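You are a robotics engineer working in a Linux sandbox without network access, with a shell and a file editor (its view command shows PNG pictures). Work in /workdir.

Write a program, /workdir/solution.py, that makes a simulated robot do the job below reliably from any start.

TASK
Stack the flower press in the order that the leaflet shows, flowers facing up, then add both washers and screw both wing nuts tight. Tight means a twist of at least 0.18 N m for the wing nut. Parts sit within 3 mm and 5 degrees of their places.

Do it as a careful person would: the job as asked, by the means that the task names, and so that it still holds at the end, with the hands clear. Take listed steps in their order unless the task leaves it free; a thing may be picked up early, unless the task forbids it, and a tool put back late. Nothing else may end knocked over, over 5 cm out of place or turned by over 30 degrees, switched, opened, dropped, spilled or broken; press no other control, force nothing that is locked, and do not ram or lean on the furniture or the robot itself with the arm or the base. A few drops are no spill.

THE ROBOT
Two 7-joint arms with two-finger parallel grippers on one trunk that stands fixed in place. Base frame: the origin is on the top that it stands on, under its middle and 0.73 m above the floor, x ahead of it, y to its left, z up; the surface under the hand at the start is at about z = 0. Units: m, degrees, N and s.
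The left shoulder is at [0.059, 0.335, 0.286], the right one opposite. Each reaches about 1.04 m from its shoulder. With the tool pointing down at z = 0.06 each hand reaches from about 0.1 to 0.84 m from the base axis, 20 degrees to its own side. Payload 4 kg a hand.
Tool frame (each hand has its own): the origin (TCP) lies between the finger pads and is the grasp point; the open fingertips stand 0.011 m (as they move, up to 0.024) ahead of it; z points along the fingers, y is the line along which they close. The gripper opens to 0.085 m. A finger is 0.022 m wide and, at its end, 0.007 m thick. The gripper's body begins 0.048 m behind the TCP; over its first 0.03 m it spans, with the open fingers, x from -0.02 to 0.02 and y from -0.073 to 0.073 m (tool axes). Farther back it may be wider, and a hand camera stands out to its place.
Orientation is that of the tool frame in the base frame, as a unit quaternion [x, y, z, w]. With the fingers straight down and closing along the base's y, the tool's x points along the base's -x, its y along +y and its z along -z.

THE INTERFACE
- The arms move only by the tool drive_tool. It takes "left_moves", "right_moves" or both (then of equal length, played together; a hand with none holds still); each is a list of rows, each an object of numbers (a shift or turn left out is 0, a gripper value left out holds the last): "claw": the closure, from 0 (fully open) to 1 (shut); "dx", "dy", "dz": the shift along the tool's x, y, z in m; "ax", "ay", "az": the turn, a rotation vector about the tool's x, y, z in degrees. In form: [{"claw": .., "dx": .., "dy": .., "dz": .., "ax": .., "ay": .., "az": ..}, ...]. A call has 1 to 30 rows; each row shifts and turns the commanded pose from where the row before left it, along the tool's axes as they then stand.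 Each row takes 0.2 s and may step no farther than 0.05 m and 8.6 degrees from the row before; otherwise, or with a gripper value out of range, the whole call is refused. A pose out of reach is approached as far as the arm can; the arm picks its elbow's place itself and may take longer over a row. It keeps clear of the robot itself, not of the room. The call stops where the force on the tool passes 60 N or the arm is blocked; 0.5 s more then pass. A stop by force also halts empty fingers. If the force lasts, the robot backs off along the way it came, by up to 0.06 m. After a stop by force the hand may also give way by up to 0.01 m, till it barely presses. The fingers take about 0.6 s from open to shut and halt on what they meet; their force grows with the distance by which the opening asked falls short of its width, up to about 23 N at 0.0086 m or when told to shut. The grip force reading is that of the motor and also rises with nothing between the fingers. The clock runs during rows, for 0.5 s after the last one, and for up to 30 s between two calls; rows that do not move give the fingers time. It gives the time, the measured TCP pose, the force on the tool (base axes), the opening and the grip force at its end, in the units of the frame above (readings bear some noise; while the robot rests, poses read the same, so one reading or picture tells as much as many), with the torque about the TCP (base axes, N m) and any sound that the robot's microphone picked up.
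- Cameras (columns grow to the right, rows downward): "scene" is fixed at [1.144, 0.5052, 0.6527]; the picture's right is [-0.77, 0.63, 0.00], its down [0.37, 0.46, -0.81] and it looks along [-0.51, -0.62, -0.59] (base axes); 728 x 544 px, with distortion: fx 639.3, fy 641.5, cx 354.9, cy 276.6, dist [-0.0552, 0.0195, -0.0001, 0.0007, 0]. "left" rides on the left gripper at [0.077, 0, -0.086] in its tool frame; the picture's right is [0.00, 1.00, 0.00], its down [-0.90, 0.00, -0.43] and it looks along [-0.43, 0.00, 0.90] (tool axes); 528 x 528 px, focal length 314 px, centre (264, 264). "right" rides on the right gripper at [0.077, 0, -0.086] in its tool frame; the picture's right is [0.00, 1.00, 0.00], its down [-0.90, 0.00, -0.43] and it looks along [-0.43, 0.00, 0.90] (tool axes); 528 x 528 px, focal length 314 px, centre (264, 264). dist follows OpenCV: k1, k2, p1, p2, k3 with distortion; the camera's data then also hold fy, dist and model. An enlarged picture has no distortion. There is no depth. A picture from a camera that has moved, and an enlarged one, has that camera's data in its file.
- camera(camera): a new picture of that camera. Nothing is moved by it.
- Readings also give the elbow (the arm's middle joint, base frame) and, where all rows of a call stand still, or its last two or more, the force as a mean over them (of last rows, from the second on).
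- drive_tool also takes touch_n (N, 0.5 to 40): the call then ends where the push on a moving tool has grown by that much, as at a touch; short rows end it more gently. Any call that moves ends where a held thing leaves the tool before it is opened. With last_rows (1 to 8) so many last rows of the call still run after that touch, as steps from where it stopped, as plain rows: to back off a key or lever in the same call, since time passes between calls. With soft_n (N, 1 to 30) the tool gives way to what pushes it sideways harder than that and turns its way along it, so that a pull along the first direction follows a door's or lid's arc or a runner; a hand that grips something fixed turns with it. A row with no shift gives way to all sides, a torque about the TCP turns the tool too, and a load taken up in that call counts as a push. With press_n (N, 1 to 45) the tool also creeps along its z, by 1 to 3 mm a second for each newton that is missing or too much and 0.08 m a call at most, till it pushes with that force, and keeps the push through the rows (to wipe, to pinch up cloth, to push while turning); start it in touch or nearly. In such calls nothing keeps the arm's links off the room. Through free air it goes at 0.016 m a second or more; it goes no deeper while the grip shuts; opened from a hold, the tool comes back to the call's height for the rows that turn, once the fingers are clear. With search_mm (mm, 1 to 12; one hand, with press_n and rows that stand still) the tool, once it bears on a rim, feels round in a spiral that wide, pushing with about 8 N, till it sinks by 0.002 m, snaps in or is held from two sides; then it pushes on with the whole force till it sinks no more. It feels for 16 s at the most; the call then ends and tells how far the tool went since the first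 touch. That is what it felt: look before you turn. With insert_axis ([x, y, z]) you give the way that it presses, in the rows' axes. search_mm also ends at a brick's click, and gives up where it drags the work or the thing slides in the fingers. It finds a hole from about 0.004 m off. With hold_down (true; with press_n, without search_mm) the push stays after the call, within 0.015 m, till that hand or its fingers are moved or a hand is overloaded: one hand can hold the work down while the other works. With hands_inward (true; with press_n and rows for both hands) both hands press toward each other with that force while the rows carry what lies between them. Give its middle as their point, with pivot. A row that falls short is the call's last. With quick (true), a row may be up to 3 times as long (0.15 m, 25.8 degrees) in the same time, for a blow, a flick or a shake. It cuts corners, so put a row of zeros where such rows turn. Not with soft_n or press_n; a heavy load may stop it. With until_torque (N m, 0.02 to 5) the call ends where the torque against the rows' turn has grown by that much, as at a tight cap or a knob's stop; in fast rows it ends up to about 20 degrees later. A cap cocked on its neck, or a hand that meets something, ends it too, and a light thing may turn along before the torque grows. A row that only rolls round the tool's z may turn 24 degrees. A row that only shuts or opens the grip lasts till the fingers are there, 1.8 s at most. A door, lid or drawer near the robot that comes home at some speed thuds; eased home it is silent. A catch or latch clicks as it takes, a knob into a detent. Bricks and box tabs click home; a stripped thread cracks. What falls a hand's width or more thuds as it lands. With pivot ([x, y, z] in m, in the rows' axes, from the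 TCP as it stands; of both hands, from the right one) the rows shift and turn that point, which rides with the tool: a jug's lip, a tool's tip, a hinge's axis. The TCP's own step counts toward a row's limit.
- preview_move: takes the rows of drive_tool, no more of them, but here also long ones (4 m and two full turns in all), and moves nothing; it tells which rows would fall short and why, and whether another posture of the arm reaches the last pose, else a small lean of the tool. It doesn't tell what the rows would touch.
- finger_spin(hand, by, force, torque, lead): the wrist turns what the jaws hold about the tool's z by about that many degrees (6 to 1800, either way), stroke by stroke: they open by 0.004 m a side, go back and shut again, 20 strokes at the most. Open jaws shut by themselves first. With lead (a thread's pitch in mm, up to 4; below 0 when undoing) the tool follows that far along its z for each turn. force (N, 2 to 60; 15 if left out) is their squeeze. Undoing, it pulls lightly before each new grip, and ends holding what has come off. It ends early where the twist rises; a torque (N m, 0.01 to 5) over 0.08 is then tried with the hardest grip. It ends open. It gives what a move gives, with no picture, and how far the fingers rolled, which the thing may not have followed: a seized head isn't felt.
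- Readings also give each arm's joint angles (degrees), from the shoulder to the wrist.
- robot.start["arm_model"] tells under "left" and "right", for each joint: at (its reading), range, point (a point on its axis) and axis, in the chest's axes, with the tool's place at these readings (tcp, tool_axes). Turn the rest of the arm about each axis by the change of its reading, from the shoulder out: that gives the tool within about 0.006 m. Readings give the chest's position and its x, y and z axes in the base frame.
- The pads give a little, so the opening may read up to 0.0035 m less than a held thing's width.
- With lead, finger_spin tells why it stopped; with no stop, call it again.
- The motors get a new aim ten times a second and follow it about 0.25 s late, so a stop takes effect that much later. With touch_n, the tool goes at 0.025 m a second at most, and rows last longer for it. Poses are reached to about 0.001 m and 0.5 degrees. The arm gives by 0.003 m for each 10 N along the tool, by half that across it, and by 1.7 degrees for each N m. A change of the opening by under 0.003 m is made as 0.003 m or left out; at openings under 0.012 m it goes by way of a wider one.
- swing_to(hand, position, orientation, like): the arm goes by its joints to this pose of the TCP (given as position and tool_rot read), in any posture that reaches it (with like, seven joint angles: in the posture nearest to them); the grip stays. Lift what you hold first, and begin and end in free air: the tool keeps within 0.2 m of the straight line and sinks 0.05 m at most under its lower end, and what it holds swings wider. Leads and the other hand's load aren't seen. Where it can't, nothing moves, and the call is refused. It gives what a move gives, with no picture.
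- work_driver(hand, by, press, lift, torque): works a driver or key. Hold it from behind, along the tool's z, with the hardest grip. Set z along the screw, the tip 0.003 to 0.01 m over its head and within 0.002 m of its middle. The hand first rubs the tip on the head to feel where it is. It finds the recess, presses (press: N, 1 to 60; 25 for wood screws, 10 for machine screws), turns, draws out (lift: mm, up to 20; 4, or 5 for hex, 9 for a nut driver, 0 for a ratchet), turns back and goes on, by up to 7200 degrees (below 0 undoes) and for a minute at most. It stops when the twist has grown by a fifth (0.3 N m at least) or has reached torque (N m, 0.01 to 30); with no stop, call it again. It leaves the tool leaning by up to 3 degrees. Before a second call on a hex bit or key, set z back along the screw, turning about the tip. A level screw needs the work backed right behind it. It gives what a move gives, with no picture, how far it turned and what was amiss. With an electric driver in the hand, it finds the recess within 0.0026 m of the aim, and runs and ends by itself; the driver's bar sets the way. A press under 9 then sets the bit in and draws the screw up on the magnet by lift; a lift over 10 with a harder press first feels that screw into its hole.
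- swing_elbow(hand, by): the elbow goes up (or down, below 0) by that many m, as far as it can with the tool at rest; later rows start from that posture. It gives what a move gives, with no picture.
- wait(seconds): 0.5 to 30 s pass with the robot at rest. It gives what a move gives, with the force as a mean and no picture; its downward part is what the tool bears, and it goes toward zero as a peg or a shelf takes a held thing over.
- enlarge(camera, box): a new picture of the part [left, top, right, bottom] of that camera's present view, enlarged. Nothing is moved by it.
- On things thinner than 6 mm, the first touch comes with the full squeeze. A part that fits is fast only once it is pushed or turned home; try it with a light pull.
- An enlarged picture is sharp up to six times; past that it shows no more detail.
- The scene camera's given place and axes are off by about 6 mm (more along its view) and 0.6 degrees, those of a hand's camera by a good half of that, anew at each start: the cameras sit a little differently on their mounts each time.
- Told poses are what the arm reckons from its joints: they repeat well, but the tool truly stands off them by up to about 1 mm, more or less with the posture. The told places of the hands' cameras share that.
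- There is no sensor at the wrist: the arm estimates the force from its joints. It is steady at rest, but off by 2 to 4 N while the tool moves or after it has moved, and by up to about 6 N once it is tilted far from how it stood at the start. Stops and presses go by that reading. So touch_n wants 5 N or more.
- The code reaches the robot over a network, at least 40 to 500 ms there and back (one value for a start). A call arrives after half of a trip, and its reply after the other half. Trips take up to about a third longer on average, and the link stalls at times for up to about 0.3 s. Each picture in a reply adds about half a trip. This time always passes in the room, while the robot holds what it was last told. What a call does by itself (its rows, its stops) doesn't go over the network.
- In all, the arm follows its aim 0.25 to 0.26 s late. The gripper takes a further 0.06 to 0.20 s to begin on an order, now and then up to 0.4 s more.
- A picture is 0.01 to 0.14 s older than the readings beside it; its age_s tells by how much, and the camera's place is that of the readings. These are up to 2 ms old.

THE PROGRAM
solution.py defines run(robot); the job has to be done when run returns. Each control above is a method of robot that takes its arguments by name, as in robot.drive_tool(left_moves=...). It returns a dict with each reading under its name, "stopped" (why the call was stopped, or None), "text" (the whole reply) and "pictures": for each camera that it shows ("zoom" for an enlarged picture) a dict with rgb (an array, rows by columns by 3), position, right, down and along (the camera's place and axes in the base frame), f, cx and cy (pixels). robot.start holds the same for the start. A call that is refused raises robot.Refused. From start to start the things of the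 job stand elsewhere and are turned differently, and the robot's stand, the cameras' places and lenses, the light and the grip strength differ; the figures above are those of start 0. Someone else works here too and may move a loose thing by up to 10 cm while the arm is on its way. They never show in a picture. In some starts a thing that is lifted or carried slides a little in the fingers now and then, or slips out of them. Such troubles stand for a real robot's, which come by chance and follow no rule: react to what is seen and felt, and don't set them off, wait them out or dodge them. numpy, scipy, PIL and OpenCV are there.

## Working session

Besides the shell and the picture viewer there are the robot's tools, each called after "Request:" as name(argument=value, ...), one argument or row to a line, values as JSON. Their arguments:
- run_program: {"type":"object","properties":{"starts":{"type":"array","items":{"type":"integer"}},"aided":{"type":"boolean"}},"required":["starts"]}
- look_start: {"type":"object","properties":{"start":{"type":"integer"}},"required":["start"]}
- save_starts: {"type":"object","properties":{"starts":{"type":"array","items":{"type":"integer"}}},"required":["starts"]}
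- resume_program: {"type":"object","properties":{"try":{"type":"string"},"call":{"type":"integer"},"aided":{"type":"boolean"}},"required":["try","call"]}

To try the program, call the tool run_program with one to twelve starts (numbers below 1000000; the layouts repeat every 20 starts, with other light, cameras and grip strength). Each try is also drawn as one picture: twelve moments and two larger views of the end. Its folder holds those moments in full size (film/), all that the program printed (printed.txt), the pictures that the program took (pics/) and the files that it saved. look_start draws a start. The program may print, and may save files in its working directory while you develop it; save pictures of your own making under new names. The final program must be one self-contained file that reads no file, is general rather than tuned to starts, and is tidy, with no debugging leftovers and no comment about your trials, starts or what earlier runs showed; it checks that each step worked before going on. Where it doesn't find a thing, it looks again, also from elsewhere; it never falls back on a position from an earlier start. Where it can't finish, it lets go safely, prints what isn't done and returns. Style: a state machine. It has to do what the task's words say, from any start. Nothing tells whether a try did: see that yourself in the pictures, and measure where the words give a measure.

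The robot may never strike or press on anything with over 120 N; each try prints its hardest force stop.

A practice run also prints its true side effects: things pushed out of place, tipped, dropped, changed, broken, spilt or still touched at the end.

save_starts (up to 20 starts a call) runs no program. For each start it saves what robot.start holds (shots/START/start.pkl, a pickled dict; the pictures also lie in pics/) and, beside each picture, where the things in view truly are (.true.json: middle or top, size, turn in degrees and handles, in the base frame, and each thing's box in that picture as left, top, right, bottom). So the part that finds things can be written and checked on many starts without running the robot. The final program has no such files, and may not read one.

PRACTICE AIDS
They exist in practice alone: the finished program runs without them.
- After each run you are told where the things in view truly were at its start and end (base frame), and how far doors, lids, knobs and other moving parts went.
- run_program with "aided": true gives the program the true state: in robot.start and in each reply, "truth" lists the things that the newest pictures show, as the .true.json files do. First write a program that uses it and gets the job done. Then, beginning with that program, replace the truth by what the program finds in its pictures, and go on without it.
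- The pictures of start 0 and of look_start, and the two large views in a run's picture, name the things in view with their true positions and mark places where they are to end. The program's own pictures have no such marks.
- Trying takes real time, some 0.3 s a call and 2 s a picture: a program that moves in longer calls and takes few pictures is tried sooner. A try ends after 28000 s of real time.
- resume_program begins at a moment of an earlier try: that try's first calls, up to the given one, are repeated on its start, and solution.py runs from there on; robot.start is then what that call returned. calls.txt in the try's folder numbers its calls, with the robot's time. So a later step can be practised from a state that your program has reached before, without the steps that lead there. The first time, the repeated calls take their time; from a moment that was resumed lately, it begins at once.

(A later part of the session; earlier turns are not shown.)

```bash
cd /workdir && cat dev/p5_job.py | sed -n 860,1270p
```

```text
    def go_over_nut(self):
        plans = [plan for arm in self.arms for plan in self.stroke_plans(arm, range(0, 360, 20), (180.0, 90.0))]
        self.go(self.choose(plans))

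    def nut_plans(self, nut):
        """Ways to lift a nut that stands, to stand up one that lies, or to move one to where there is room for that."""
        floor, room_at, corners = self.room.floor_under(nut.centre), self.ground_around(nut), nut.corners()
        standing, raised_wing = tilt_of(nut.frame) < 15, nut.frame[:3, 0] * np.copysign(1.0, nut.frame[2, 0])
        footward = bearing(-nut.frame[:3, 2]) + np.copysign(WEDGE_SKEW, np.cross(raised_wing, nut.frame[:3, 2])[2])
        landing = nut.centre + np.outer((0.008, 0.018, 0.026), heading(footward))
        landing_room = min(room_at(landing).min(), board_margin(self.room.board, landing).min() - 0.008)
        room_to_stand = floor == BOARD_Z and landing_room > 0.008

        def plan(arm, grip, opening, width, cost, then):
            tight = room_at(finger_prints(grip, opening, width)) < 0.002
            cost += 2.5 * tight.any() + 4 * tight.mean() - nut.score
            return Plan(arm, [over(grip), grip], opening, cost, nut, then)

        for arm in self.arms:
            can_screw = self.best(self.stroke_plans(arm, range(0, 360, 20)), 0.0)[0] is not None
            for turn in (0, 180):
                if standing and can_screw:
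                    grip = pinch(at_height(nut.centre, floor + 0.003), 0.0, 2 * HUB_RADIUS, nut.yaw + turn)
                    yield plan(arm, grip, HUB_OPENING, 2 * HUB_RADIUS, 0.0, self.lift_nut)
                elif not standing and room_to_stand:
                    place = at_height(apply(nut.frame, WING_TIP * UP) + 0.007 * heading(footward), floor + 0.0012)
                    grip = pinch(place, 0.0, 2 * WING_RADIUS, footward + turn)
                    yield plan(arm, grip, NUT_OPENING, 2 * HUB_RADIUS, 0.0 if can_screw else 0.3, self.stand_nut)
            for turn, lean in itertools.product(range(0, 360, 15), (0, 15, -15)):
                extent = (corners - nut.centre) @ heading(nut.yaw + turn + 90)
                place = at_height(nut.centre + heading(nut.yaw + turn + 90) * (extent.min() + extent.max()) / 2, 0.0)
                grip = pinch(place, floor + 0.001, np.ptp(extent), nut.yaw + turn, lean)
                cost = 1.2 + 0.5 * abs(np.sin(np.radians(2 * turn))) + abs(lean) / 50
                yield plan(arm, grip, np.ptp(extent) + 0.009, np.ptp(extent), cost, self.shift_nut)

    def take_nut(self):
        """Measure a loose nut from close by and bring the open fingers down beside it."""
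        plans = [plan for part in self.in_stock() for plan in self.nut_plans(part)]
        nut = self.approach(self.choose_from_stock(plans), 0.035)
        if nut is None:
            return self.next_step
        arm, floor = self.arm, self.room.floor_under(nut.centre)
        frame, support = measure_nut(arm.look_closely(nut.centre, 0.03), at_height(nut.centre, floor))
        note('nut', nut_middle(frame), bearing(frame[:3, 0]), tilt_of(frame), frame[2, 0], support)
        if support < 0.6:
            return self.dismiss(nut)
        nut.frame = frame
        plan = self.choose(self.nut_plans(nut))
        if plan.arm is not arm:
            return self.take_nut
        grip = self.go(plan).poses[1]
        aim = arm.close_in(moved(grip, 0.02 * UP), (0.006, 0.0))
        if not arm.move(moved(aim, -0.02 * UP), touch_n=5):
            if arm.pose[2] > grip[2] + 0.004:
                raise Setback("the fingers met something beside the nut")
            arm.move(moved(arm.pose, 0.001 * UP))
        self.loose.sort(key=lambda part: part is not nut)
        return plan.then

    def stand_nut(self):
        """Fingers that close slowly and a little askew on the wings of a lying nut wedge it up onto its hub."""
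        arm, grip = self.arm, pose_of(self.arm.aim)
        arm.play(arm.rows_open(0.034, 0.030, 0.026, 0.022, 0.018))
        arm.move(moved(grip, 0.005 * UP))
        arm.play(arm.rows_open(0.0))
        rep(arm, 'wedged')
        arm.play(arm.rows_open(0.017))
        arm.release(NUT_OPENING, CARRY_Z)
        return self.take_nut

    def shift_nut(self):
        self.pick_up(self.loose[0], 0.002, 2 * WING_RADIUS + 0.003)
        return self.put_down

    def lift_nut(self):
        self.pick_up(self.loose[0], *HUB_WIDTHS)
        return self.start_nut

    def start_nut(self):
        """Set the nut on the bolt and turn it half a turn about its own axis under a light push."""
        arm, load, self.turned = self.arm, self.arm.load, 0.0
        plans = list(self.stroke_plans(arm, range(0, 360, 10)))
        for plan in plans:
            plan.poses[0] = bolt_poses(self.bolt, load.frame[:3, 3], plan.poses[0][3], 0.0)[0] + (0, 0, 0.006, 0, 0)
        azimuth = self.go(self.choose(plans)).poses[0][3]
        if not self.sight_bolt(arm.look_closely(self.bolt, 0.014)):
            raise Setback("the bolt is not in sight")
        zoom = arm.look_closely(nut_middle(arm.frame @ load.frame), 0.02)
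        self.update_load(zoom, *find_held_nut(zoom, load.frame))
        if abs(lean_to_level(load.frame)) > 5 or abs(load.frame[0, 3]) > 0.006:
            return self.put_down
        foot = load.frame[:3, 3]
        aim = arm.close_in(pose_with(foot, self.bolt + 0.002 * UP, azimuth), (0.008, 0.004, 0.0))
        arm.move(moved(aim, -0.01 * UP), touch_n=5)
        place = at_height(apply(tool_frame(aim), foot), apply(arm.frame, foot)[2])
        note('nut on the bolt', (place - self.bolt) * 1000)
        if place[2] > BOLT_TOP_Z - 0.001:
            raise Setback("the nut did not go onto the bolt")
        arm.play(arm.rows_to(*[pose_with(foot, place - 0.004 * UP, azimuth - turn) for turn in range(0, 181, 30)]))
        rep(arm, 'started')
        arm.load = None
        self.leave_nut(raised(aim, NUT_VIEW_Z))
        return self.screw_nut

    def leave_nut(self, start):
        """Take the push off the nut, open, and turn back to where the stroke began."""
        arm = self.arm
        turned = (start[3] - pose_of(arm.aim)[3] + 45) % 360 - 45
        rows = arm.rows_relax() + arm.rows_open(NUT_OPENING)
        arm.play(rows + arm.rows_to(raised(pose_of(arm.aim), start[2])) + arm.rows_roll(-turned))

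    def grip_hub(self, pose):
        self.arm.play(self.arm.rows_to(pose) + self.arm.rows_open(0.0))
        if not HUB_WIDTHS[0] < self.arm.opening < HUB_WIDTHS[1]:
            raise Setback("the fingers missed the nut's hub")

    def sight_nut_on_bolt(self):
        """The frame of the nut on the bolt now worked on, or None if it is not seen from three sides."""
        arm, tried, nut = self.arm, [], None
        while nut is None and len(tried) < 3:
            if tried:
                poses = [np.array([*at_height(self.bolt, NUT_VIEW_Z), azimuth, 0.0])
                         for azimuth in range(0, 360, 15) if np.abs(wrap(np.array(tried) - azimuth)).min() > 40]
                self.go(self.choose([Plan(arm, [pose], NUT_OPENING) for pose in poses]))
            tried.append(arm.pose[3])
            nut = find_nut_on_bolt(arm.look_closely(self.bolt, 0.03), self.bolt, self.seat)
        if nut is not None:
            note('nut on bolt', (nut[:3, 3] - at_height(self.bolt, self.seat)) * 1000, bearing(nut[:3, 0]), tilt_of(nut))
            self.room.press = translated(self.room.press, at_height(nut[:3, 3] - self.bolt, 0.0))
            self.room.post_radius, self.room.post_top = WING_RADIUS, self.seat + NUT_HEIGHT
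            self.nut_heights[self.end] = nut[2, 3] - self.seat
        return nut

    def nut_on_bolt(self):
        nut = self.sight_nut_on_bolt()
        if nut is None:
            raise Setback("the nut is not in sight")
        return nut

    def wings_to_press(self, nut):
        return bearing(nut[:3, 0]) - bearing(self.room.press[:3, 0])

    def plan_stroke(self, nut):
        """Go over the nut with the fingers either side of its wings; gives the poses of the stroke from there."""
        wings = bearing(nut[:3, 0])
        plans = self.stroke_plans(self.arm, (wings, wings + 180), (180.0, 135.0, 90.0, 45.0))
        return self.go(self.choose(plans)).poses[1:]

    def screw_nut(self):
        """Look at the nut: one that is as it was when tight is done, one that stands high is run down by a few strokes.

        The hand pushes down as it turns, so that the nut catches the thread and the press stays put.
        """
        arm, nut = self.arm, self.sight_nut_on_bolt()
        if nut is None:
            if self.nut_heights.get(self.end, np.inf) < CAUGHT_HEIGHT:
                self.press_in_doubt = True
                raise Setback("the nut is not in sight")
            self.nut_heights.pop(self.end, None)
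            self.setbacks += 1
            return self.search if self.sight_bolt(arm.look_closely(self.bolt, 0.014)) else self.locate_press
        note('eased', self.wings_to_press(nut), self.tight_at)
        if self.end in self.tight_at:
            eased = wrap(self.wings_to_press(nut) - self.tight_at[self.end], 180)
            return self.step_done() if -10 < eased < EASED_BY else self.hold_press
        height = self.nut_heights[self.end]
        free_turn = min(360 * (height - LOW_HEIGHT) / THREAD_PITCH, FREE_TURN - self.turned)
        free_strokes = 4 if height > CAUGHT_HEIGHT else min(int(free_turn / 180), 4)
        if free_strokes < 1:
            return self.check_press
        poses = self.plan_stroke(nut)
        sweep = poses[0][3] - poses[-1][3]
        for _ in range(free_strokes if sweep > 179 else 1):
            self.grip_hub(poses[0])
            self.turned += sweep
            arm.play(arm.rows_advance(0.008 if height > CAUGHT_HEIGHT else 0.004) + arm.rows_roll(sweep))
            note('stroke', stroke_text(arm))
            self.leave_nut(poses[0])
        arm.move(raised(poses[0], NUT_VIEW_Z))
        return self.screw_nut

    def holding_plans(self):
        """Ways for a slanted hand to press on the far half of the lid that leave the other room for strokes."""
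        room = self.room
        places = apply(room.on_press(room.stack_top), HOLDING_SPOTS * self.end)
        far_nut = at_height(bolt_top(room.press, -self.end), room.post_top)
        for holder, turner in itertools.permutations(self.arms):
            turns = np.array([plan.poses[1] for plan in self.stroke_plans(turner, range(0, 360, 15), [0.0])])
            if not len(turns):
                continue
            ease, bodies = turner.ease(turns, NUT_OPENING), turner.body(turns, NUT_OPENING)
            poses = np.array([pinch(place, room.stack_top, 0.0, azimuth, lean)
                              for place, azimuth, lean in itertools.product(places, range(0, 360, 15), HOLDING_LEANS)])
            for pose in poses[holder.ease(poses, 0.0) > -0.3]:
                finger = apply(tool_frame(pose), np.outer(np.linspace(-0.02, 0.024, 12), UP)) - far_nut
                to_far_nut = np.maximum(np.hypot(*finger.T[:2]) - WING_RADIUS, finger[:, 2]).min()
                free = np.minimum(ease, elbow_room(bodies, holder.body(pose[None], 0.0)))
                widest = np.min([np.roll(free, k) for k in range(16)], axis=0).max()
                if to_far_nut > 0.015:
                    cost = 1.0 - min(widest, 1.0) + 2.0 * max(0.4 - widest, 0.0) + 3.0 * (widest < 0)
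                    cost += 1.5 * self.holds_tried.count((holder, pose[3]))
                    yield Plan(holder, [raised(pose, CARRY_Z + 0.015), pose], 0.0, cost)

    def resight_press(self):
        if not self.sight_press(self.look_over(self.room.press[:3, 3])):
            self.press_in_doubt = True
            raise Setback("the press is not in sight")

    def check_press(self):
        """See where the strokes have left the press, which may have swung round the bolt."""
        bolt = self.bolt
        self.resight_press()
        if gap(bolt, self.bolt) > HOLE_X:
            self.room.press = self.room.on_press(BOARD_Z, 180.0)
        if self.press_is_astray() and self.straightenings < MOST_STRAIGHTENINGS:
            return self.straighten_press
        return self.hold_press

    def hold_press(self):
        """The press would turn along with a seated nut, so one hand holds it down while the other works."""
        pose = self.go(self.choose(self.holding_plans())).poses[1]
        holder = self.arm
        self.holds_tried.append((holder, pose[3]))
        holder.move(moved(pose, 0.008 * UP))
        self.room.holder, tare = holder, np.array(holder.read("ft_force"))
        self.go_over_nut()
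        self.plan_stroke(self.nut_on_bolt())
        if not holder.move(moved(pose, -0.008 * UP), touch_n=6):
            holder.bear_down(HOLDING_FORCE, tare)
        rep(holder, 'holding')
        if abs(holder.pose[2] - pose[2]) > 0.005 or holder.read("ft_force")[2] - tare[2] < HOLDING_FORCE - 8:
            raise Setback("the fingers did not come down on the lid")
        return self.tighten_nut

    def check_hold(self):
        holder = self.room.holder
        if self.arm.reading[f"{holder.side}_ft_force"][2] < holder.read("ft_force")[2] - HOLDING_FORCE / 2:
            raise Setback("the press is no longer held")

    def let_go_of_press(self):
        if self.room.holder is not None:
            self.arm.park()
            self.arm, self.room.holder = self.room.holder, None
            self.arm.release(0.0, CARRY_Z + 0.015)

    def tighten_nut(self):
        """Give the nut one stroke in steps, which get small once its hub slips between the fingers.

        A tight nut stands still and its wings prise the fingers apart. That takes 0.4 N m or more,
        well over the 0.18 N m asked for, and it also limits the twist.
        """
        arm, holder, (step, small_step) = self.arm, self.room.holder, TIGHTENING_STEPS
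        poses, tight = self.plan_stroke(self.nut_on_bolt()), False
        self.grip_hub(poses[0])
        width, tare, sweep = arm.opening, arm.read("torque")[2], poses[0][3] - poses[-1][3]
        while sweep > 1 and not tight:
            arm.play(arm.rows_roll(min(step, sweep)))
            sweep -= step
            note(stroke_text(arm), 'holder', np.array(arm.reading[f"{self.room.holder.side}_position"]) * 1000, arm.reading[f"{self.room.holder.side}_ft_force"])
            self.check_hold()
            if abs(arm.opening - width) > 0.0002:
                step = small_step
            tight = arm.opening > TIGHT_OPENING or arm.read("torque")[2] - tare > TIGHT_TWIST
        if not tight:
            self.leave_nut(raised(poses[0], NUT_VIEW_Z))
            return self.tighten_nut
        arm.play(arm.rows_roll(-small_step))
        arm.play(arm.rows_relax() + arm.rows_open(NUT_OPENING))
        holder.play(holder.rows_relax() + holder.rows_to(moved(holder.pose, 0.008 * UP)))
        arm.rise(NUT_VIEW_Z)
        return self.check_nut

    def check_nut(self):
        """Note how the tight nut stands. Work on one nut can ease the other, so both come up again."""
        nut = self.nut_on_bolt()
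        if nut[2, 3] > self.seat + 0.0015:
            raise Setback("the nut is not down on its washer")
        self.let_go_of_press()
        self.resight_press()
        self.tight_at[self.end] = self.wings_to_press(nut)
        if self.done < MOST_STEPS:
            self.steps[self.done + 1:] = [("nut", -self.end), ("nut", self.end)]
        then = self.step_done()
        return self.straighten_press if len(self.tight_at) == 2 and self.press_is_astray(FINAL_DRIFT) else then

    # -- states: setting things right

    def ground_goals(self, nut):
        """Places with room all round for a nut, as (frame, cost)."""
        spots = at_height(nut.centre, BOARD_Z) + box_corners(*2 * [np.arange(-0.16, 0.17, 0.01)], [0.0])
        room = np.minimum(self.ground_around(nut)(spots), board_margin(self.room.board, spots) - 0.01)
        room = np.minimum(room, self.room.to_press(spots) - 0.02)
        seen = np.all([nut.view.sees(spots + 0.025 * heading(angle)) for angle in (0, 90, 180, 270)], axis=0)
        from_press = np.linalg.norm(spots - self.room.press[:3, 3], axis=1)
        costs = 60 * np.maximum(0.042 - room, 0) + 2 * from_press + 1.0 * ~seen
        lifted = translated(nut.frame, -at_height(nut.centre, self.room.floor_under(nut.centre)))
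        return [(level_frame(spots[k], turn) @ lifted, costs[k])
                for k in np.argsort(costs)[:60:3] for turn in range(0, 360, 45)]

    def put_down(self):
        """Lay down what the hand holds: a plate on free rails, a nut on bare board, a washer where it was."""
        arm, load = self.arm, self.arm.load
        kind, opening = load.part.kind, arm.opening_to_let_go
        goals = self.ground_goals(load.part) if kind == "nut" else self.rail_goals(kind) if kind in KIT else []
        plans = []
        for goal, cost in [*goals, (load.part.frame, 8.0)]:
            pose = pose_for(load.frame, goal)
            plans.append(Plan(arm, [raised(pose, max(pose[2] + 0.02, CARRY_Z)), pose], opening, cost, Part(kind, goal)))
        plan = self.go(self.choose(plans))
        arm.move(moved(plan.poses[1], 0.012 * UP))
        arm.move(moved(plan.poses[1], -0.003 * UP), touch_n=5)
        rep(arm, 'put down')
        arm.release(opening, CARRY_Z)
        self.loose.append(plan.part)
        return self.next_step

    def press_is_astray(self, allowed=WORKING_DRIFT):
        """Whether the press has shifted or turned by more than is allowed since the lid went on."""
        if self.press_home is None:
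            return False
        drift = invert(self.press_home) @ self.room.press
        return np.linalg.norm(drift[:3, 3]) > allowed[0] or abs(bearing(drift[:3, 0])) > allowed[1]

    def straighten_press(self):
        """Take the lid by its long edges and slide the press back to where it stood."""
        room, lid = self.room, Part("lid", self.room.on_press(self.room.stack_top))
        home, plans = self.press_home @ invert(room.press) @ lid.frame, []
        self.straightenings += 1
        for arm, side, lean in itertools.product(self.arms, (0, 180), LEANS):
            grip = plate_grip(lid, BOARD_Z, lid.yaw + side, lean, overhang=-0.005)
            goal = pose_for(invert(tool_frame(grip)) @ lid.frame, home)
            plans.append(Plan(arm, [over(grip), grip, goal, over(goal)], PLATE_OPENING, abs(lean) / 60))
        _, grip, goal, above = self.go(self.choose(plans)).poses
        arm = self.arm
        arm.move(moved(grip, 0.022 * UP))
        if not arm.move(grip, touch_n=6):
            raise Setback("the fingers met something beside the lid")
        arm.play(arm.rows_open(0.0))
        rep(arm, 'on the lid')
        if abs(arm.opening - PLATE_SIZE[1]) > 0.004:
            raise Setback("the fingers missed the lid")
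        arm.move(goal, stride=0.005, touch_n=20)
        rep(arm, 'straightened')
        arm.release(PLATE_OPENING, above[2])
        room.press = self.press_home
        self.resight_press()
        if self.press_is_astray():
            raise Setback("the press is not back in its place")
        return self.next_step

    def revisit_press(self):
        """Go to where the present step's place on the press can be checked."""
        if self.wanted == "nut":
            self.go_over_nut()
            return self.screw_nut
        if self.wanted == "washer":
            poses = [bolt_poses(self.bolt, 0.02 * UP, azimuth, lean)[0]
                     for azimuth in range(0, 360, 30) for lean in LEANS]
        else:
            middle, along = at_height(self.room.press[:3, 3], BOLT_TOP_Z), bearing(self.room.press[:3, 0])
            poses = [pose_with((0.02, 0.0, 0.085), middle, along + turn, lean)
                     for turn in range(0, 360, 45) for lean in LEANS]
        self.go(self.choose([Plan(arm, [pose], FULL_OPENING, abs(pose[4]) / 60)
                             for arm in self.arms if arm.mount is not None for pose in poses]))
        return self.check_washer if self.wanted == "washer" else self.check_stack

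    def recover(self):
        """After a setback: try again with what the hand holds or lay it down; with an empty hand, look afresh."""
        arm = self.arm
        if arm.load is not None:
            arm.rise()
            kind = arm.load.part.kind
            by_the_wings = kind == "nut" and arm.opening > HUB_WIDTHS[1]
            if kind != self.wanted or arm.mount is None or self.setbacks % 3 == 0 or by_the_wings:
                self.press_in_doubt = True
                return self.put_down
            return {"washer": self.thread_washer, "nut": self.start_nut}.get(kind, self.thread_plate)
        self.mishap = arm.pose[:3]
        arm.release(arm.opening_to_let_go, CARRY_Z)
        self.press_in_doubt |= self.room.holder is not None
        self.let_go_of_press()
        if self.to_calibrate or self.press_in_doubt or self.done == len(self.steps):
            return self.next_step
        return self.revisit_press

    def finish(self):
        """Leave the hands empty and clear, and say what is not done."""
        tidying = [self.put_down] if self.arm.load else []
        tidying += [lambda: self.arm.release(self.arm.opening_to_let_go, CARRY_Z), self.let_go_of_press]
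        tidying += [arm.park for arm in self.arms]
        for tidy in tidying:
            try:
                tidy()
            except (Setback, self.robot.Refused) as setback:
                print(f"Setback: {setback}.")
        if not self.steps:
            print("Not done: the leaflet could not be read, so nothing is assembled.")
        elif self.done < len(self.steps):
            print("Not done:", ", ".join(f"tighten nut {1 + (end < 0)}" if kind == "nut" else f"add {kind}"
                                         for kind, end in dict.fromkeys(self.steps[self.done:])))
        else:
            print("The press is stacked and both wing nuts are tight.")


def run(robot):
    job = Job(robot)
    job.run(job.next_step)
```

```bash
cd /workdir && cat dev/p4_arm.py
```

```text
# ---------------------------------------------------------------- the arms
#
# A pose is (x, y, z, azimuth, lean). The fingers always close along a level line. The
# azimuth is the side on which the hand's camera stands; a positive lean tips the fingers
# toward that side, which brings the camera on top.

CARRY_Z = 0.116
HIGH_Z = 0.37
FULL_OPENING = 0.085
ROW_SHIFT, ROW_TURN, ROW_ROLL = 0.047, 8.3, 22.5
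ARM_REACH = 0.716
JOINT_MARGIN = np.array([10, 10, 10, 6, 10, 6, 14])
ELBOW_SWIVEL = np.radians(15.0)
LINK_RADIUS = 0.062
ARM_STIFFNESS = np.array([5000.0, 5000.0, 2200.0])


def hand_spheres(opening):
    """Spheres (x, y, z, radius) in the tool frame: two for the fingertips, then hand, camera and wrist."""
    pairs = [(0, opening / 2 + 0.003, 0.010, 0.012), (0, 0.012 + 0.39 * opening, -0.035, 0.020),
             (0, 0.041 + 0.13 * opening, -0.065, 0.022), (0.06, 0.028, -0.14, 0.030)]
    single = [(0, 0, -0.105, 0.043), (0, 0, -0.15, 0.045), (0, 0, -0.2, 0.045), (0, 0, -0.25, 0.046),
              (0, 0, -0.31, 0.052), (-0.035, 0, -0.092, 0.024), (0.08, 0, -0.095, 0.024)]
    return np.array([(x, side * y, z, r) for x, y, z, r in pairs for side in (1, -1)] + single)


def tool_axes(azimuth, lean):
    side, a = heading(np.asarray(azimuth, float)), np.radians(np.asarray(lean, float))[..., None]
    x, z = side * np.cos(a) + UP * np.sin(a), side * np.sin(a) - UP * np.cos(a)
    return np.stack([x, np.cross(z, x), z], axis=-1)


def tool_frame(pose):
    return rigid(tool_axes(pose[3], pose[4]), pose[:3])


def pose_of(frame):
    azimuth = bearing(np.cross(UP, frame[:3, 1]))
    return np.array([*frame[:3, 3], azimuth, np.degrees(np.arctan2(frame[:3, 2] @ heading(azimuth), -frame[2, 2]))])


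def pose_with(point_in_tool, place, azimuth, lean=0.0):
    """The pose that brings a point of the tool frame to a place."""
    return np.array([*(place - tool_axes(azimuth, lean) @ point_in_tool), azimuth, lean])


def moved(pose, shift):
    return pose + np.array([*shift, 0.0, 0.0])


def raised(pose, z):
    return moved(pose, UP * (z - pose[2]))


def between(waypoints, stride=ROW_SHIFT):
    """Poses at even steps along straight lines through the waypoints."""
    poses = [waypoints[0]]
    for a, b in zip(waypoints, waypoints[1:]):
        count = np.ceil(max(np.linalg.norm((b - a)[:3]) / stride, np.linalg.norm((b - a)[3:]) / ROW_TURN, 1))
        poses += list(np.linspace(a, b, int(count) + 1)[1:])
    return np.array(poses)


def elbow_room(bodies, other):
    """How well bodies of one arm stay off a body of the other, on the scale of Arm.ease."""
    distances = np.linalg.norm(bodies[0][:, :, None] - other[0][0], axis=-1) - bodies[1][:, None] - other[1]
    return (distances.min((1, 2)) - 0.012) / 0.03


@dataclass
class Load:
    """A part in a hand: the part as it lay, its frame in the tool frame, and the opening below which it is gone."""
    part: Part
    frame: np.ndarray
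    least_width: float


class Room:
    """What the arms have to keep clear of. The holder is the arm that holds the press down, if one does."""

    def __init__(self):
        self.board = self.leaflet = self.press = self.holder = None
        self.stack_top = BOARD_Z + THICKNESS["base"]
        self.post_radius, self.post_top = BOLT_RADIUS, BOLT_TOP_Z

    def on_press(self, z, turn=0.0):
        """A level frame over the middle of the press."""
        return self.press @ level_frame(UP * (z - BOARD_Z), turn)

    def press_bodies(self):
        """Corners of the stack and of the two bolts with what sits on them."""
        stack = box_corners(*np.outer(PLATE_SIZE, (0.5, -0.5)), (BOARD_Z, self.stack_top))
        post = np.vstack([ring(self.post_radius, 12, z)[0] for z in (self.stack_top, self.post_top)])
        return [apply(self.on_press(0.0), body) for body in (stack, post + (HOLE_X, 0, 0), post - (HOLE_X, 0, 0))]

    def floor_under(self, point):
        """Height of the stack, the board or the table, whichever is next below a point."""
        if self.press is not None and point[2] > self.stack_top and self.to_press(at_height(point, BOARD_Z)) == 0:
            return self.stack_top
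        return BOARD_Z if board_margin(self.board, point) > 0 else 0.001

    def to_press(self, points):
        x, y, z = np.moveaxis(np.abs(apply(invert(self.on_press(0.0)), points)), -1, 0)
        stack = np.maximum([x - PLATE_SIZE[0] / 2, y - PLATE_SIZE[1] / 2, z - self.stack_top], 0.0)
        post = np.maximum([np.hypot(x - HOLE_X, y) - self.post_radius, z - self.post_top], 0.0)
        return np.minimum(np.linalg.norm(stack, axis=0), np.linalg.norm(post, axis=0))

    def to_leaflet(self, points):
        if self.leaflet is None:
            return np.ones(points.shape[:-1])
        x, y, z = np.moveaxis(apply(invert(self.leaflet), points), -1, 0)
        face, top = z * np.cos(LEAFLET_SLOPE) - y * np.sin(LEAFLET_SLOPE), LEAFLET_SIZE[1] * np.sin(LEAFLET_SLOPE)
        return np.max([face, z - top, np.abs(x) - LEAFLET_SIZE[0] / 2, y - 0.2], axis=0)

    def to_work(self, points):
        """Distance to the board with its parts, the press, and whatever lies beyond the board's ends."""
        floor = np.full(points.shape[:-1], RAIL_Z + 0.004)
        if self.board is not None:
            along = np.abs(apply(invert(self.board), points)[..., 0])
            floor += np.clip(2 * (along - BOARD_SIZE[0] / 2), 0.0, 0.1)
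        above = points[..., 2] - floor
        return above if self.press is None else np.minimum(above, self.to_press(points))


class Arm:
    """One arm with its gripper and camera."""

    def __init__(self, robot, side, room):
        self.robot, self.side, self.room = robot, side, room
        self.reading = robot.start
        self.outward = 1.0 if side == "left" else -1.0
        model, chest = robot.start["arm_model"][side], np.array(robot.start["chest position"])
        self.shoulder, elbow, wrist = np.array(model["point"])[[1, 3, 5]] + chest
        tcp, axes = model["tcp"] + chest, np.array(model["tool_axes"]).T
        self.lengths = np.linalg.norm([elbow - self.shoulder, wrist - elbow, tcp - wrist], axis=1)
        self.limits = np.array(model["range"], float)
        self.aim = self.frame
        self.lens = View(robot.start["pictures"][side])
        self.camera_in_tool = invert(rigid(axes, self.frame[:3, 3])) @ self.lens.told
        self.mount = self.load = None
        self.gains = 1.0
        self.parked = False

    # -- readings

    def read(self, name):
        return self.reading[f"{self.side}_{name}"]

    @property
    def frame(self):
        return rigid(Rotation.from_quat(self.read("tool_rot")).as_matrix(), self.read("position"))

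    @property
    def pose(self):
        return pose_of(self.frame)

    @property
    def opening(self):
        return self.read("gripper_width")

    @property
    def opening_to_let_go(self):
        return min(self.opening + 0.014, FULL_OPENING)

    # -- reach

    def _joint_angles(self, elbow, wrist, axes):
        """The turn about each joint's axis, from the axis before it to the one after it."""
        upper, fore, hand = unit(elbow - self.shoulder), unit(wrist - elbow), axes[..., 2]
        up = np.broadcast_to(UP, upper.shape)
        chain = np.stack([np.broadcast_to(heading(0.0), upper.shape), up, unit(np.cross(up, upper)), upper,
                          unit(np.cross(upper, fore)), fore, unit(np.cross(fore, hand)), hand, axes[..., 0]], axis=-2)
        before, axis, after = chain[..., :-2, :], chain[..., 1:-1, :], chain[..., 2:, :]
        turns = np.degrees(np.arctan2((np.cross(before, after) * axis).sum(-1), (before * after).sum(-1)))
        out = self.outward
        return wrap(turns * [-out, 1, out, 1, out, 1, out] + [90 * out, 0, 0, 0, 0, 0, -90 * out])

    def posture(self, poses):
        """Joint angles, elbow and wrist for poses, with the elbow up and swung a little outward."""
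        axes = tool_axes(poses[..., 3], poses[..., 4])
        wrist = poses[..., :3] - self.lengths[2] * axes[..., 2]
        span = np.linalg.norm(wrist - self.shoulder, axis=-1, keepdims=True)
        line = (wrist - self.shoulder) / span
        ahead = (self.lengths[0] ** 2 - self.lengths[1] ** 2 + span ** 2) / (2 * span)
        top = unit(UP - line[..., 2:] * line)
        sideways = top * np.cos(ELBOW_SWIVEL) + self.outward * np.cross(top, line) * np.sin(ELBOW_SWIVEL)
        elbow = self.shoulder + ahead * line + np.sqrt(np.maximum(self.lengths[0] ** 2 - ahead ** 2, 1e-6)) * sideways
        return self._joint_angles(elbow, wrist, axes), elbow, wrist

    def body(self, poses, opening, elbow=None):
        """Spheres around the hand and the links for each pose: their centres and their radii."""
        _, planned_elbow, wrist = self.posture(poses)
        elbow = planned_elbow if elbow is None else np.broadcast_to(elbow, wrist.shape)
        spheres = hand_spheres(opening)
        hand = poses[:, None, :3] + np.einsum("nij,kj->nki", tool_axes(poses[:, 3], poses[:, 4]), spheres[:, :3])
        links = np.stack([a + t * (b - a) for a, b in ((self.shoulder, elbow), (elbow, wrist))
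                          for t in np.linspace(0.25, 1, 6)], axis=1)
        radii = np.concatenate([spheres[:, 3], np.full(links.shape[1], LINK_RADIUS)])
        return np.concatenate([hand, links], axis=1), radii

    def ease(self, poses, opening=FULL_OPENING):
        """How comfortably the arm takes each pose: below 0 it cannot, from 1 on it has room to spare."""
        poses = np.atleast_2d(poses)
        joints, elbow, wrist = self.posture(poses)
        forward = (unit(elbow - self.shoulder) * unit((wrist - self.shoulder) * (1, 1, 0))).sum(-1)
        slack = np.minimum(joints - self.limits[:, 0], self.limits[:, 1] - joints) - JOINT_MARGIN
        centres, radii = self.body(poses, opening)
        margins = [slack.min(-1) / 20, (np.abs(joints[:, 5]) - 18) / 20, (forward - 0.05) / 0.2,
                   (ARM_REACH - np.linalg.norm(wrist - self.shoulder, axis=-1)) / 0.03,
                   ((self.room.to_work(centres) - radii)[:, 2:].min(-1) - 0.002) / 0.012,
                   ((self.room.to_leaflet(centres) - radii).min(-1) - 0.004) / 0.025]
        holder = self.room.holder
        if holder not in (None, self):
            margins.append(elbow_room((centres, radii), holder.body(holder.pose[None], 0.0, holder.read("elbow"))))
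        return np.min(margins, axis=0)

    def is_twisted(self):
        """Whether the arm has drifted far from the posture that the plans assume."""
        joints = self.read("joint angles")
        elbow = self.posture(self.pose)[1]
        return joints[1] < 0 or np.abs(joints[:5]).max() > 150 or np.linalg.norm(elbow - self.read("elbow")) > 0.2

    def _ways(self, start, end):
        """Lists of waypoints worth trying between two poses; they keep a comfortable distance from the shoulder."""
        def via(z, share_of_way, share_of_turn):
            outward = at_height(start + share_of_way * (end - start), 0.0) - at_height(self.shoulder, 0.0)
            place = self.shoulder + unit(outward) * np.clip(np.linalg.norm(outward), 0.42, 0.66 if z < HIGH_Z else 0.57)
            return np.array([*place[:2], z, start[3] + share_of_turn * (end - start)[3], 0.0])

        yield []
        for z in (0.2, HIGH_Z):
            above_start, above_end = ([raised(pose, max(z, pose[2]))] for pose in (start, end))
            vias = [[via(z, *shares)] for shares in itertools.product((0.5, 0.2, 0.8, 0, 1), (0.5, 0, 1))]
            arcs = [[via(z, share, np.clip(share + lead, 0, 1)) for share in (0.0, 0.35, 0.65, 1.0)]
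                    for lead in (0, 0.5, -0.5)]
            for way in vias + arcs + [arc[1:3] for arc in arcs]:
                yield from (way, way + above_end, above_start + way)

    def route(self, start, goal):
        """Waypoints from one raised pose to another that keep within the joints' ranges and well clear of things."""
        least = min(0.0, *self.ease([start, goal])) - 0.15
        turn = wrap(goal[3] - start[3])
        best, best_cost = None, np.inf
        for azimuth in start[3] + np.array([turn, turn - np.copysign(360, turn)]):
            end = np.array([*goal[:3], azimuth, goal[4]])
            for way in self._ways(start, end):
                poses = between([start, *way, end])
                if len(poses) >= best_cost:
                    continue
                ease = self.ease(poses)
                sweep = (self.room.to_leaflet(poses[:, :3]) - 0.075) / 0.04
                from_ends = np.minimum(np.arange(len(poses)), np.arange(len(poses))[::-1])
                comfort = np.minimum(ease + 0.15 * from_ends * (from_ends < 4), 1.0)
                cost = len(poses) + 10 * (1 - comfort.min()) + 40 * np.maximum(1 - sweep, 0).max()
                if ease.min() >= least and sweep.min() >= min(0.0, sweep[0], sweep[-1]) - 0.1 and cost < best_cost:
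                    best, best_cost = [*way, end], cost
        if best is None:
            raise Setback(f"no clear way for the {self.side} arm")
        return best

    # -- motion: rows_* give rows and carry the aim along, play runs them

    def rows_to(self, *waypoints, stride=ROW_SHIFT):
        start = pose_of(self.aim)
        start[3] = waypoints[0][3] + wrap(start[3] - waypoints[0][3])
        rows = []
        for pose in between([start, *waypoints], stride)[1:]:
            step = invert(self.aim) @ tool_frame(pose)
            shift, turn = step[:3, 3].round(4), Rotation.from_matrix(step[:3, :3]).as_rotvec(degrees=True).round(1)
            rows.append(dict(zip(("dx", "dy", "dz", "ax", "ay", "az"), [*shift.tolist(), *turn.tolist()])))
            self.aim = self.aim @ nudge([*shift, *np.radians(turn)])
        return rows

    def rows_roll(self, angle):
        """A turn about the tool's own axis, clockwise as seen from the wrist."""
        count = max(int(np.ceil(abs(angle) / ROW_ROLL - 1e-6)), 1)
        self.aim = self.aim @ level_frame(0 * UP, angle)
        return count * [{"az": float(angle / count)}]

    def rows_advance(self, distance):
        self.aim = self.aim @ level_frame(distance * UP, 0.0)
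        return [{"dz": float(distance)}]

    def rows_relax(self):
        """Take any push off the tool."""
        return self.rows_to(np.array([*self.pose[:3], *pose_of(self.aim)[3:]]))

    @staticmethod
    def rows_open(*openings):
        return [{"claw": float(np.clip(1 - opening / FULL_OPENING, 0, 1))} for opening in openings]

    def play(self, rows, **options):
        """Run rows; True if they all ran."""
        for first in range(0, len(rows), 30):
            try:
                self.reading = self.robot.drive_tool(**{f"{self.side}_moves": rows[first:first + 30]}, **options)
            except self.robot.Refused as refusal:
                self.aim = self.frame
                raise Setback(f"a move was refused: {refusal}") from refusal
            stop = self.reading["stopped"] or ""
            if stop:
                rep(self, 'stop')
                self.aim = self.frame
            if self.load and (self.opening < self.load.least_width or "left the tool" in stop):
                kind, self.load = self.load.part.kind, None
                raise Setback(f"the {kind} slipped out of the fingers")
            if stop:
                return False
        return True

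    def move(self, pose, stride=0.04, **options):
        """Go straight to a pose nearby; True unless a touch ended the move."""
        self.parked = False
        done = self.play(self.rows_to(pose, stride=stride), **options)
        if np.linalg.norm(self.frame[:3, 3] - self.aim[:3, 3]) > 0.012:
            self.aim = self.frame
            raise Setback(f"the {self.side} arm fell short")
        return done

    def rise(self, z=CARRY_Z):
        pose = pose_of(self.aim)
        if pose[2] < z - 0.004:
            self.move(raised(pose, z))

    def close_in(self, pose, heights=(0.010, 0.004, 0.0)):
        """Come down to a pose in steps, taking out what the joints' friction leaves over; gives the pose aimed at."""
        trim = np.zeros(5)
        for height in (*heights, 0.0, 0.0):
            goal = moved(pose, height * UP)
            self.move(goal + trim)
            miss = goal - self.pose
            miss[3] = wrap(miss[3])
            if height == 0 and np.linalg.norm(miss[:2]) < 0.00045:
                break
            trim += 0.8 * miss
        return pose_of(self.aim)

    def travel(self, goal, opening=None):
        """Go to a raised pose by a clear way; the fingers may be set to an opening meanwhile."""
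        self.rise()
        self.parked = False
        start = pose_of(self.aim)
        rows = self.rows_to(start, *self.route(start, goal))[1:]
        if opening is not None:
            rows = [{**rows[0], **self.rows_open(opening)[0]}, *rows[1:], *(3 - len(rows)) * [{}]]
        self.play(rows)
        miss = invert(tool_frame(goal)) @ self.frame
        note(posture_text(self))
        if np.linalg.norm(miss[:3, 3]) > 0.006 or Rotation.from_matrix(miss[:3, :3]).magnitude() > 0.04:
            note('SHORT', goal, self.pose, self.reading['text'][:700])
            self.aim = self.frame
            raise Setback(f"the {self.side} arm fell short")
        self._take_out_drift()

    def _take_out_drift(self):
        """Rows are relative, so over a long way the aim drifts from the robot's: by what exceeds the joints' slack."""
        miss = invert(self.aim) @ self.frame
        parts = (miss[:3, 3], 0.0008), (Rotation.from_matrix(miss[:3, :3]).as_rotvec(), np.radians(0.35))
        drift = [unit(part) * max(np.linalg.norm(part) - slack, 0.0) for part, slack in parts]
        self.aim = self.aim @ nudge(np.concatenate(drift))

    def park(self, swing=False):
        """Wait high up at the robot's side, in the posture that the plans assume."""
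        if self.parked:
            return
        spot = at_height(self.shoulder + 0.43 * heading(42 * self.outward), HIGH_Z)
        poses = np.array([(*spot, azimuth, 0.0) for azimuth in range(0, 360, 10)])
        pose = poses[np.abs(self.posture(poses)[0][:, 6] - np.clip(self.read("joint angles")[6], -80, 80)).argmin()]
        joints = self.posture(pose)[0]
        try:
            if swing:
                self.move(raised(self.pose, HIGH_Z))
            else:
                self.travel(pose)
        except Setback:
            if self.pose[2] < HIGH_Z - 0.04:
                raise
        if np.abs(joints - self.read("joint angles")).max() > 45 or gap(self.pose, spot) > 0.02:
            quaternion = Rotation.from_matrix(tool_axes(*pose[3:])).as_quat()
            self.reading = self.robot.swing_to(hand=self.side, position=spot.tolist(), orientation=quaternion.tolist(),
                                               like=joints.tolist())
            self.aim = tool_frame(pose)
        self.parked = True

    def bear_down(self, force, tare):
        """Press straight down with about this force and give way sideways, until rows_relax ends it."""
        for _ in range(8):
            excess = self.read("ft_force") - tare - force * UP
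            if np.abs(excess).max() < 3.5:
                break
            self.play(self.rows_to(moved(pose_of(self.aim), np.clip(excess / ARM_STIFFNESS, -0.008, 0.008))))
            note('bear', (self.aim - self.frame)[:3, 3] * 1000, self.read("ft_force"), self.pose)

    def wriggle(self, radius=0.0018, push=0.002):
        """Push the load lightly down and take it once round a small circle, so that it slips off an edge."""
        middle = moved(pose_of(self.aim), -push * UP)
        self.play(self.rows_to(*[moved(middle, radius * heading(angle)) for angle in range(0, 361, 45)], middle))

    # -- the fingers

    def grasp(self, part, least, most):
        """Shut the fingers on a part and check its width."""
        self.play(self.rows_open(0.0))
        rep(self, 'grasp')
        if not least < self.opening < most:
            raise Setback(f"the fingers missed the {part.kind}")
        self.load = Load(part, invert(self.frame) @ part.frame, 0.85 * least)

    def lift(self):
        """Raise the load gently and straight up, higher if it hangs aslant."""
        pose, part = pose_of(self.aim), self.load.part
        dip = max(part.centre[2] - part.corners()[:, 2].min() - 0.015, 0.0)
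        self.play(self.rows_to(moved(pose, 0.01 * UP), stride=0.005)
                  + self.rows_to(raised(pose, max(pose[2] + 0.03, CARRY_Z + dip)), stride=0.04))

    def release(self, opening, z):
        """Take any push off, open the fingers and draw back up to a height."""
        self.load = None
        rows = self.rows_relax() if self.pose[2] > self.aim[2, 3] + 0.002 else []
        self.play(rows + self.rows_open(opening))
        self.rise(z)

    # -- the camera

    def _view(self, picture):
        """The view that a picture gives past the gripper."""
        view = View(picture, self.mount, self.gains)
        view.tool = view.told @ invert(self.camera_in_tool)
        inner, tip = self.opening / 2, fingertip_reach(self.opening)
        bodies = [box_corners((-0.022, 0.022), (-0.05, 0.05), (-0.07, -0.046))]
        finger = box_corners((-0.013, 0.013), (inner - 0.0015, inner + 0.012), (-0.02, tip + 0.002))
        linkage = np.vstack([box_corners((-0.02, 0.02), (inner - 0.002, inner + 0.028), [tip - 0.03]),
                             box_corners((-0.02, 0.02), (min(inner, 0.015), 0.08), [-0.06])])
        bodies += [body * (1, side, 1) for side in (1, -1) for body in (finger, linkage)]
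        return view.without(*[apply(view.tool, corners) for corners in bodies])

    def look(self):
        """A new picture. Until the camera is calibrated, the board in each one tells its colour cast."""
        picture = self.robot.camera(camera=self.side)["pictures"][self.side]
        if self.mount is None and self.room.board is not None:
            self.gains = self.gains * colour_gains(self._view(picture), self.room.board)
        return self._view(picture)

    def look_closely(self, points, margin):
        """An enlarged picture of the part of the view around these points."""
        self.lens.told = self.frame @ self.camera_in_tool
        box = box_around(self.lens, points, margin)
        return self._view(self.robot.enlarge(camera=self.side, box=box)["pictures"]["zoom"])


def box_around(view, points, margin):
    points = np.atleast_2d(points)
    pixels = view.project(points)
    low, high = pixels.min(0), pixels.max(0)
    half = (high - low) / 2 + margin * view.pixels_per_metre(points.mean(0))
    half = np.clip((half / view.size).max(), 1 / 12, 0.5) * view.size
    centre = np.clip((low + high) / 2, half, view.size - half)
    return [int(round(n)) for n in (*(centre - half), *(centre + half))]
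```

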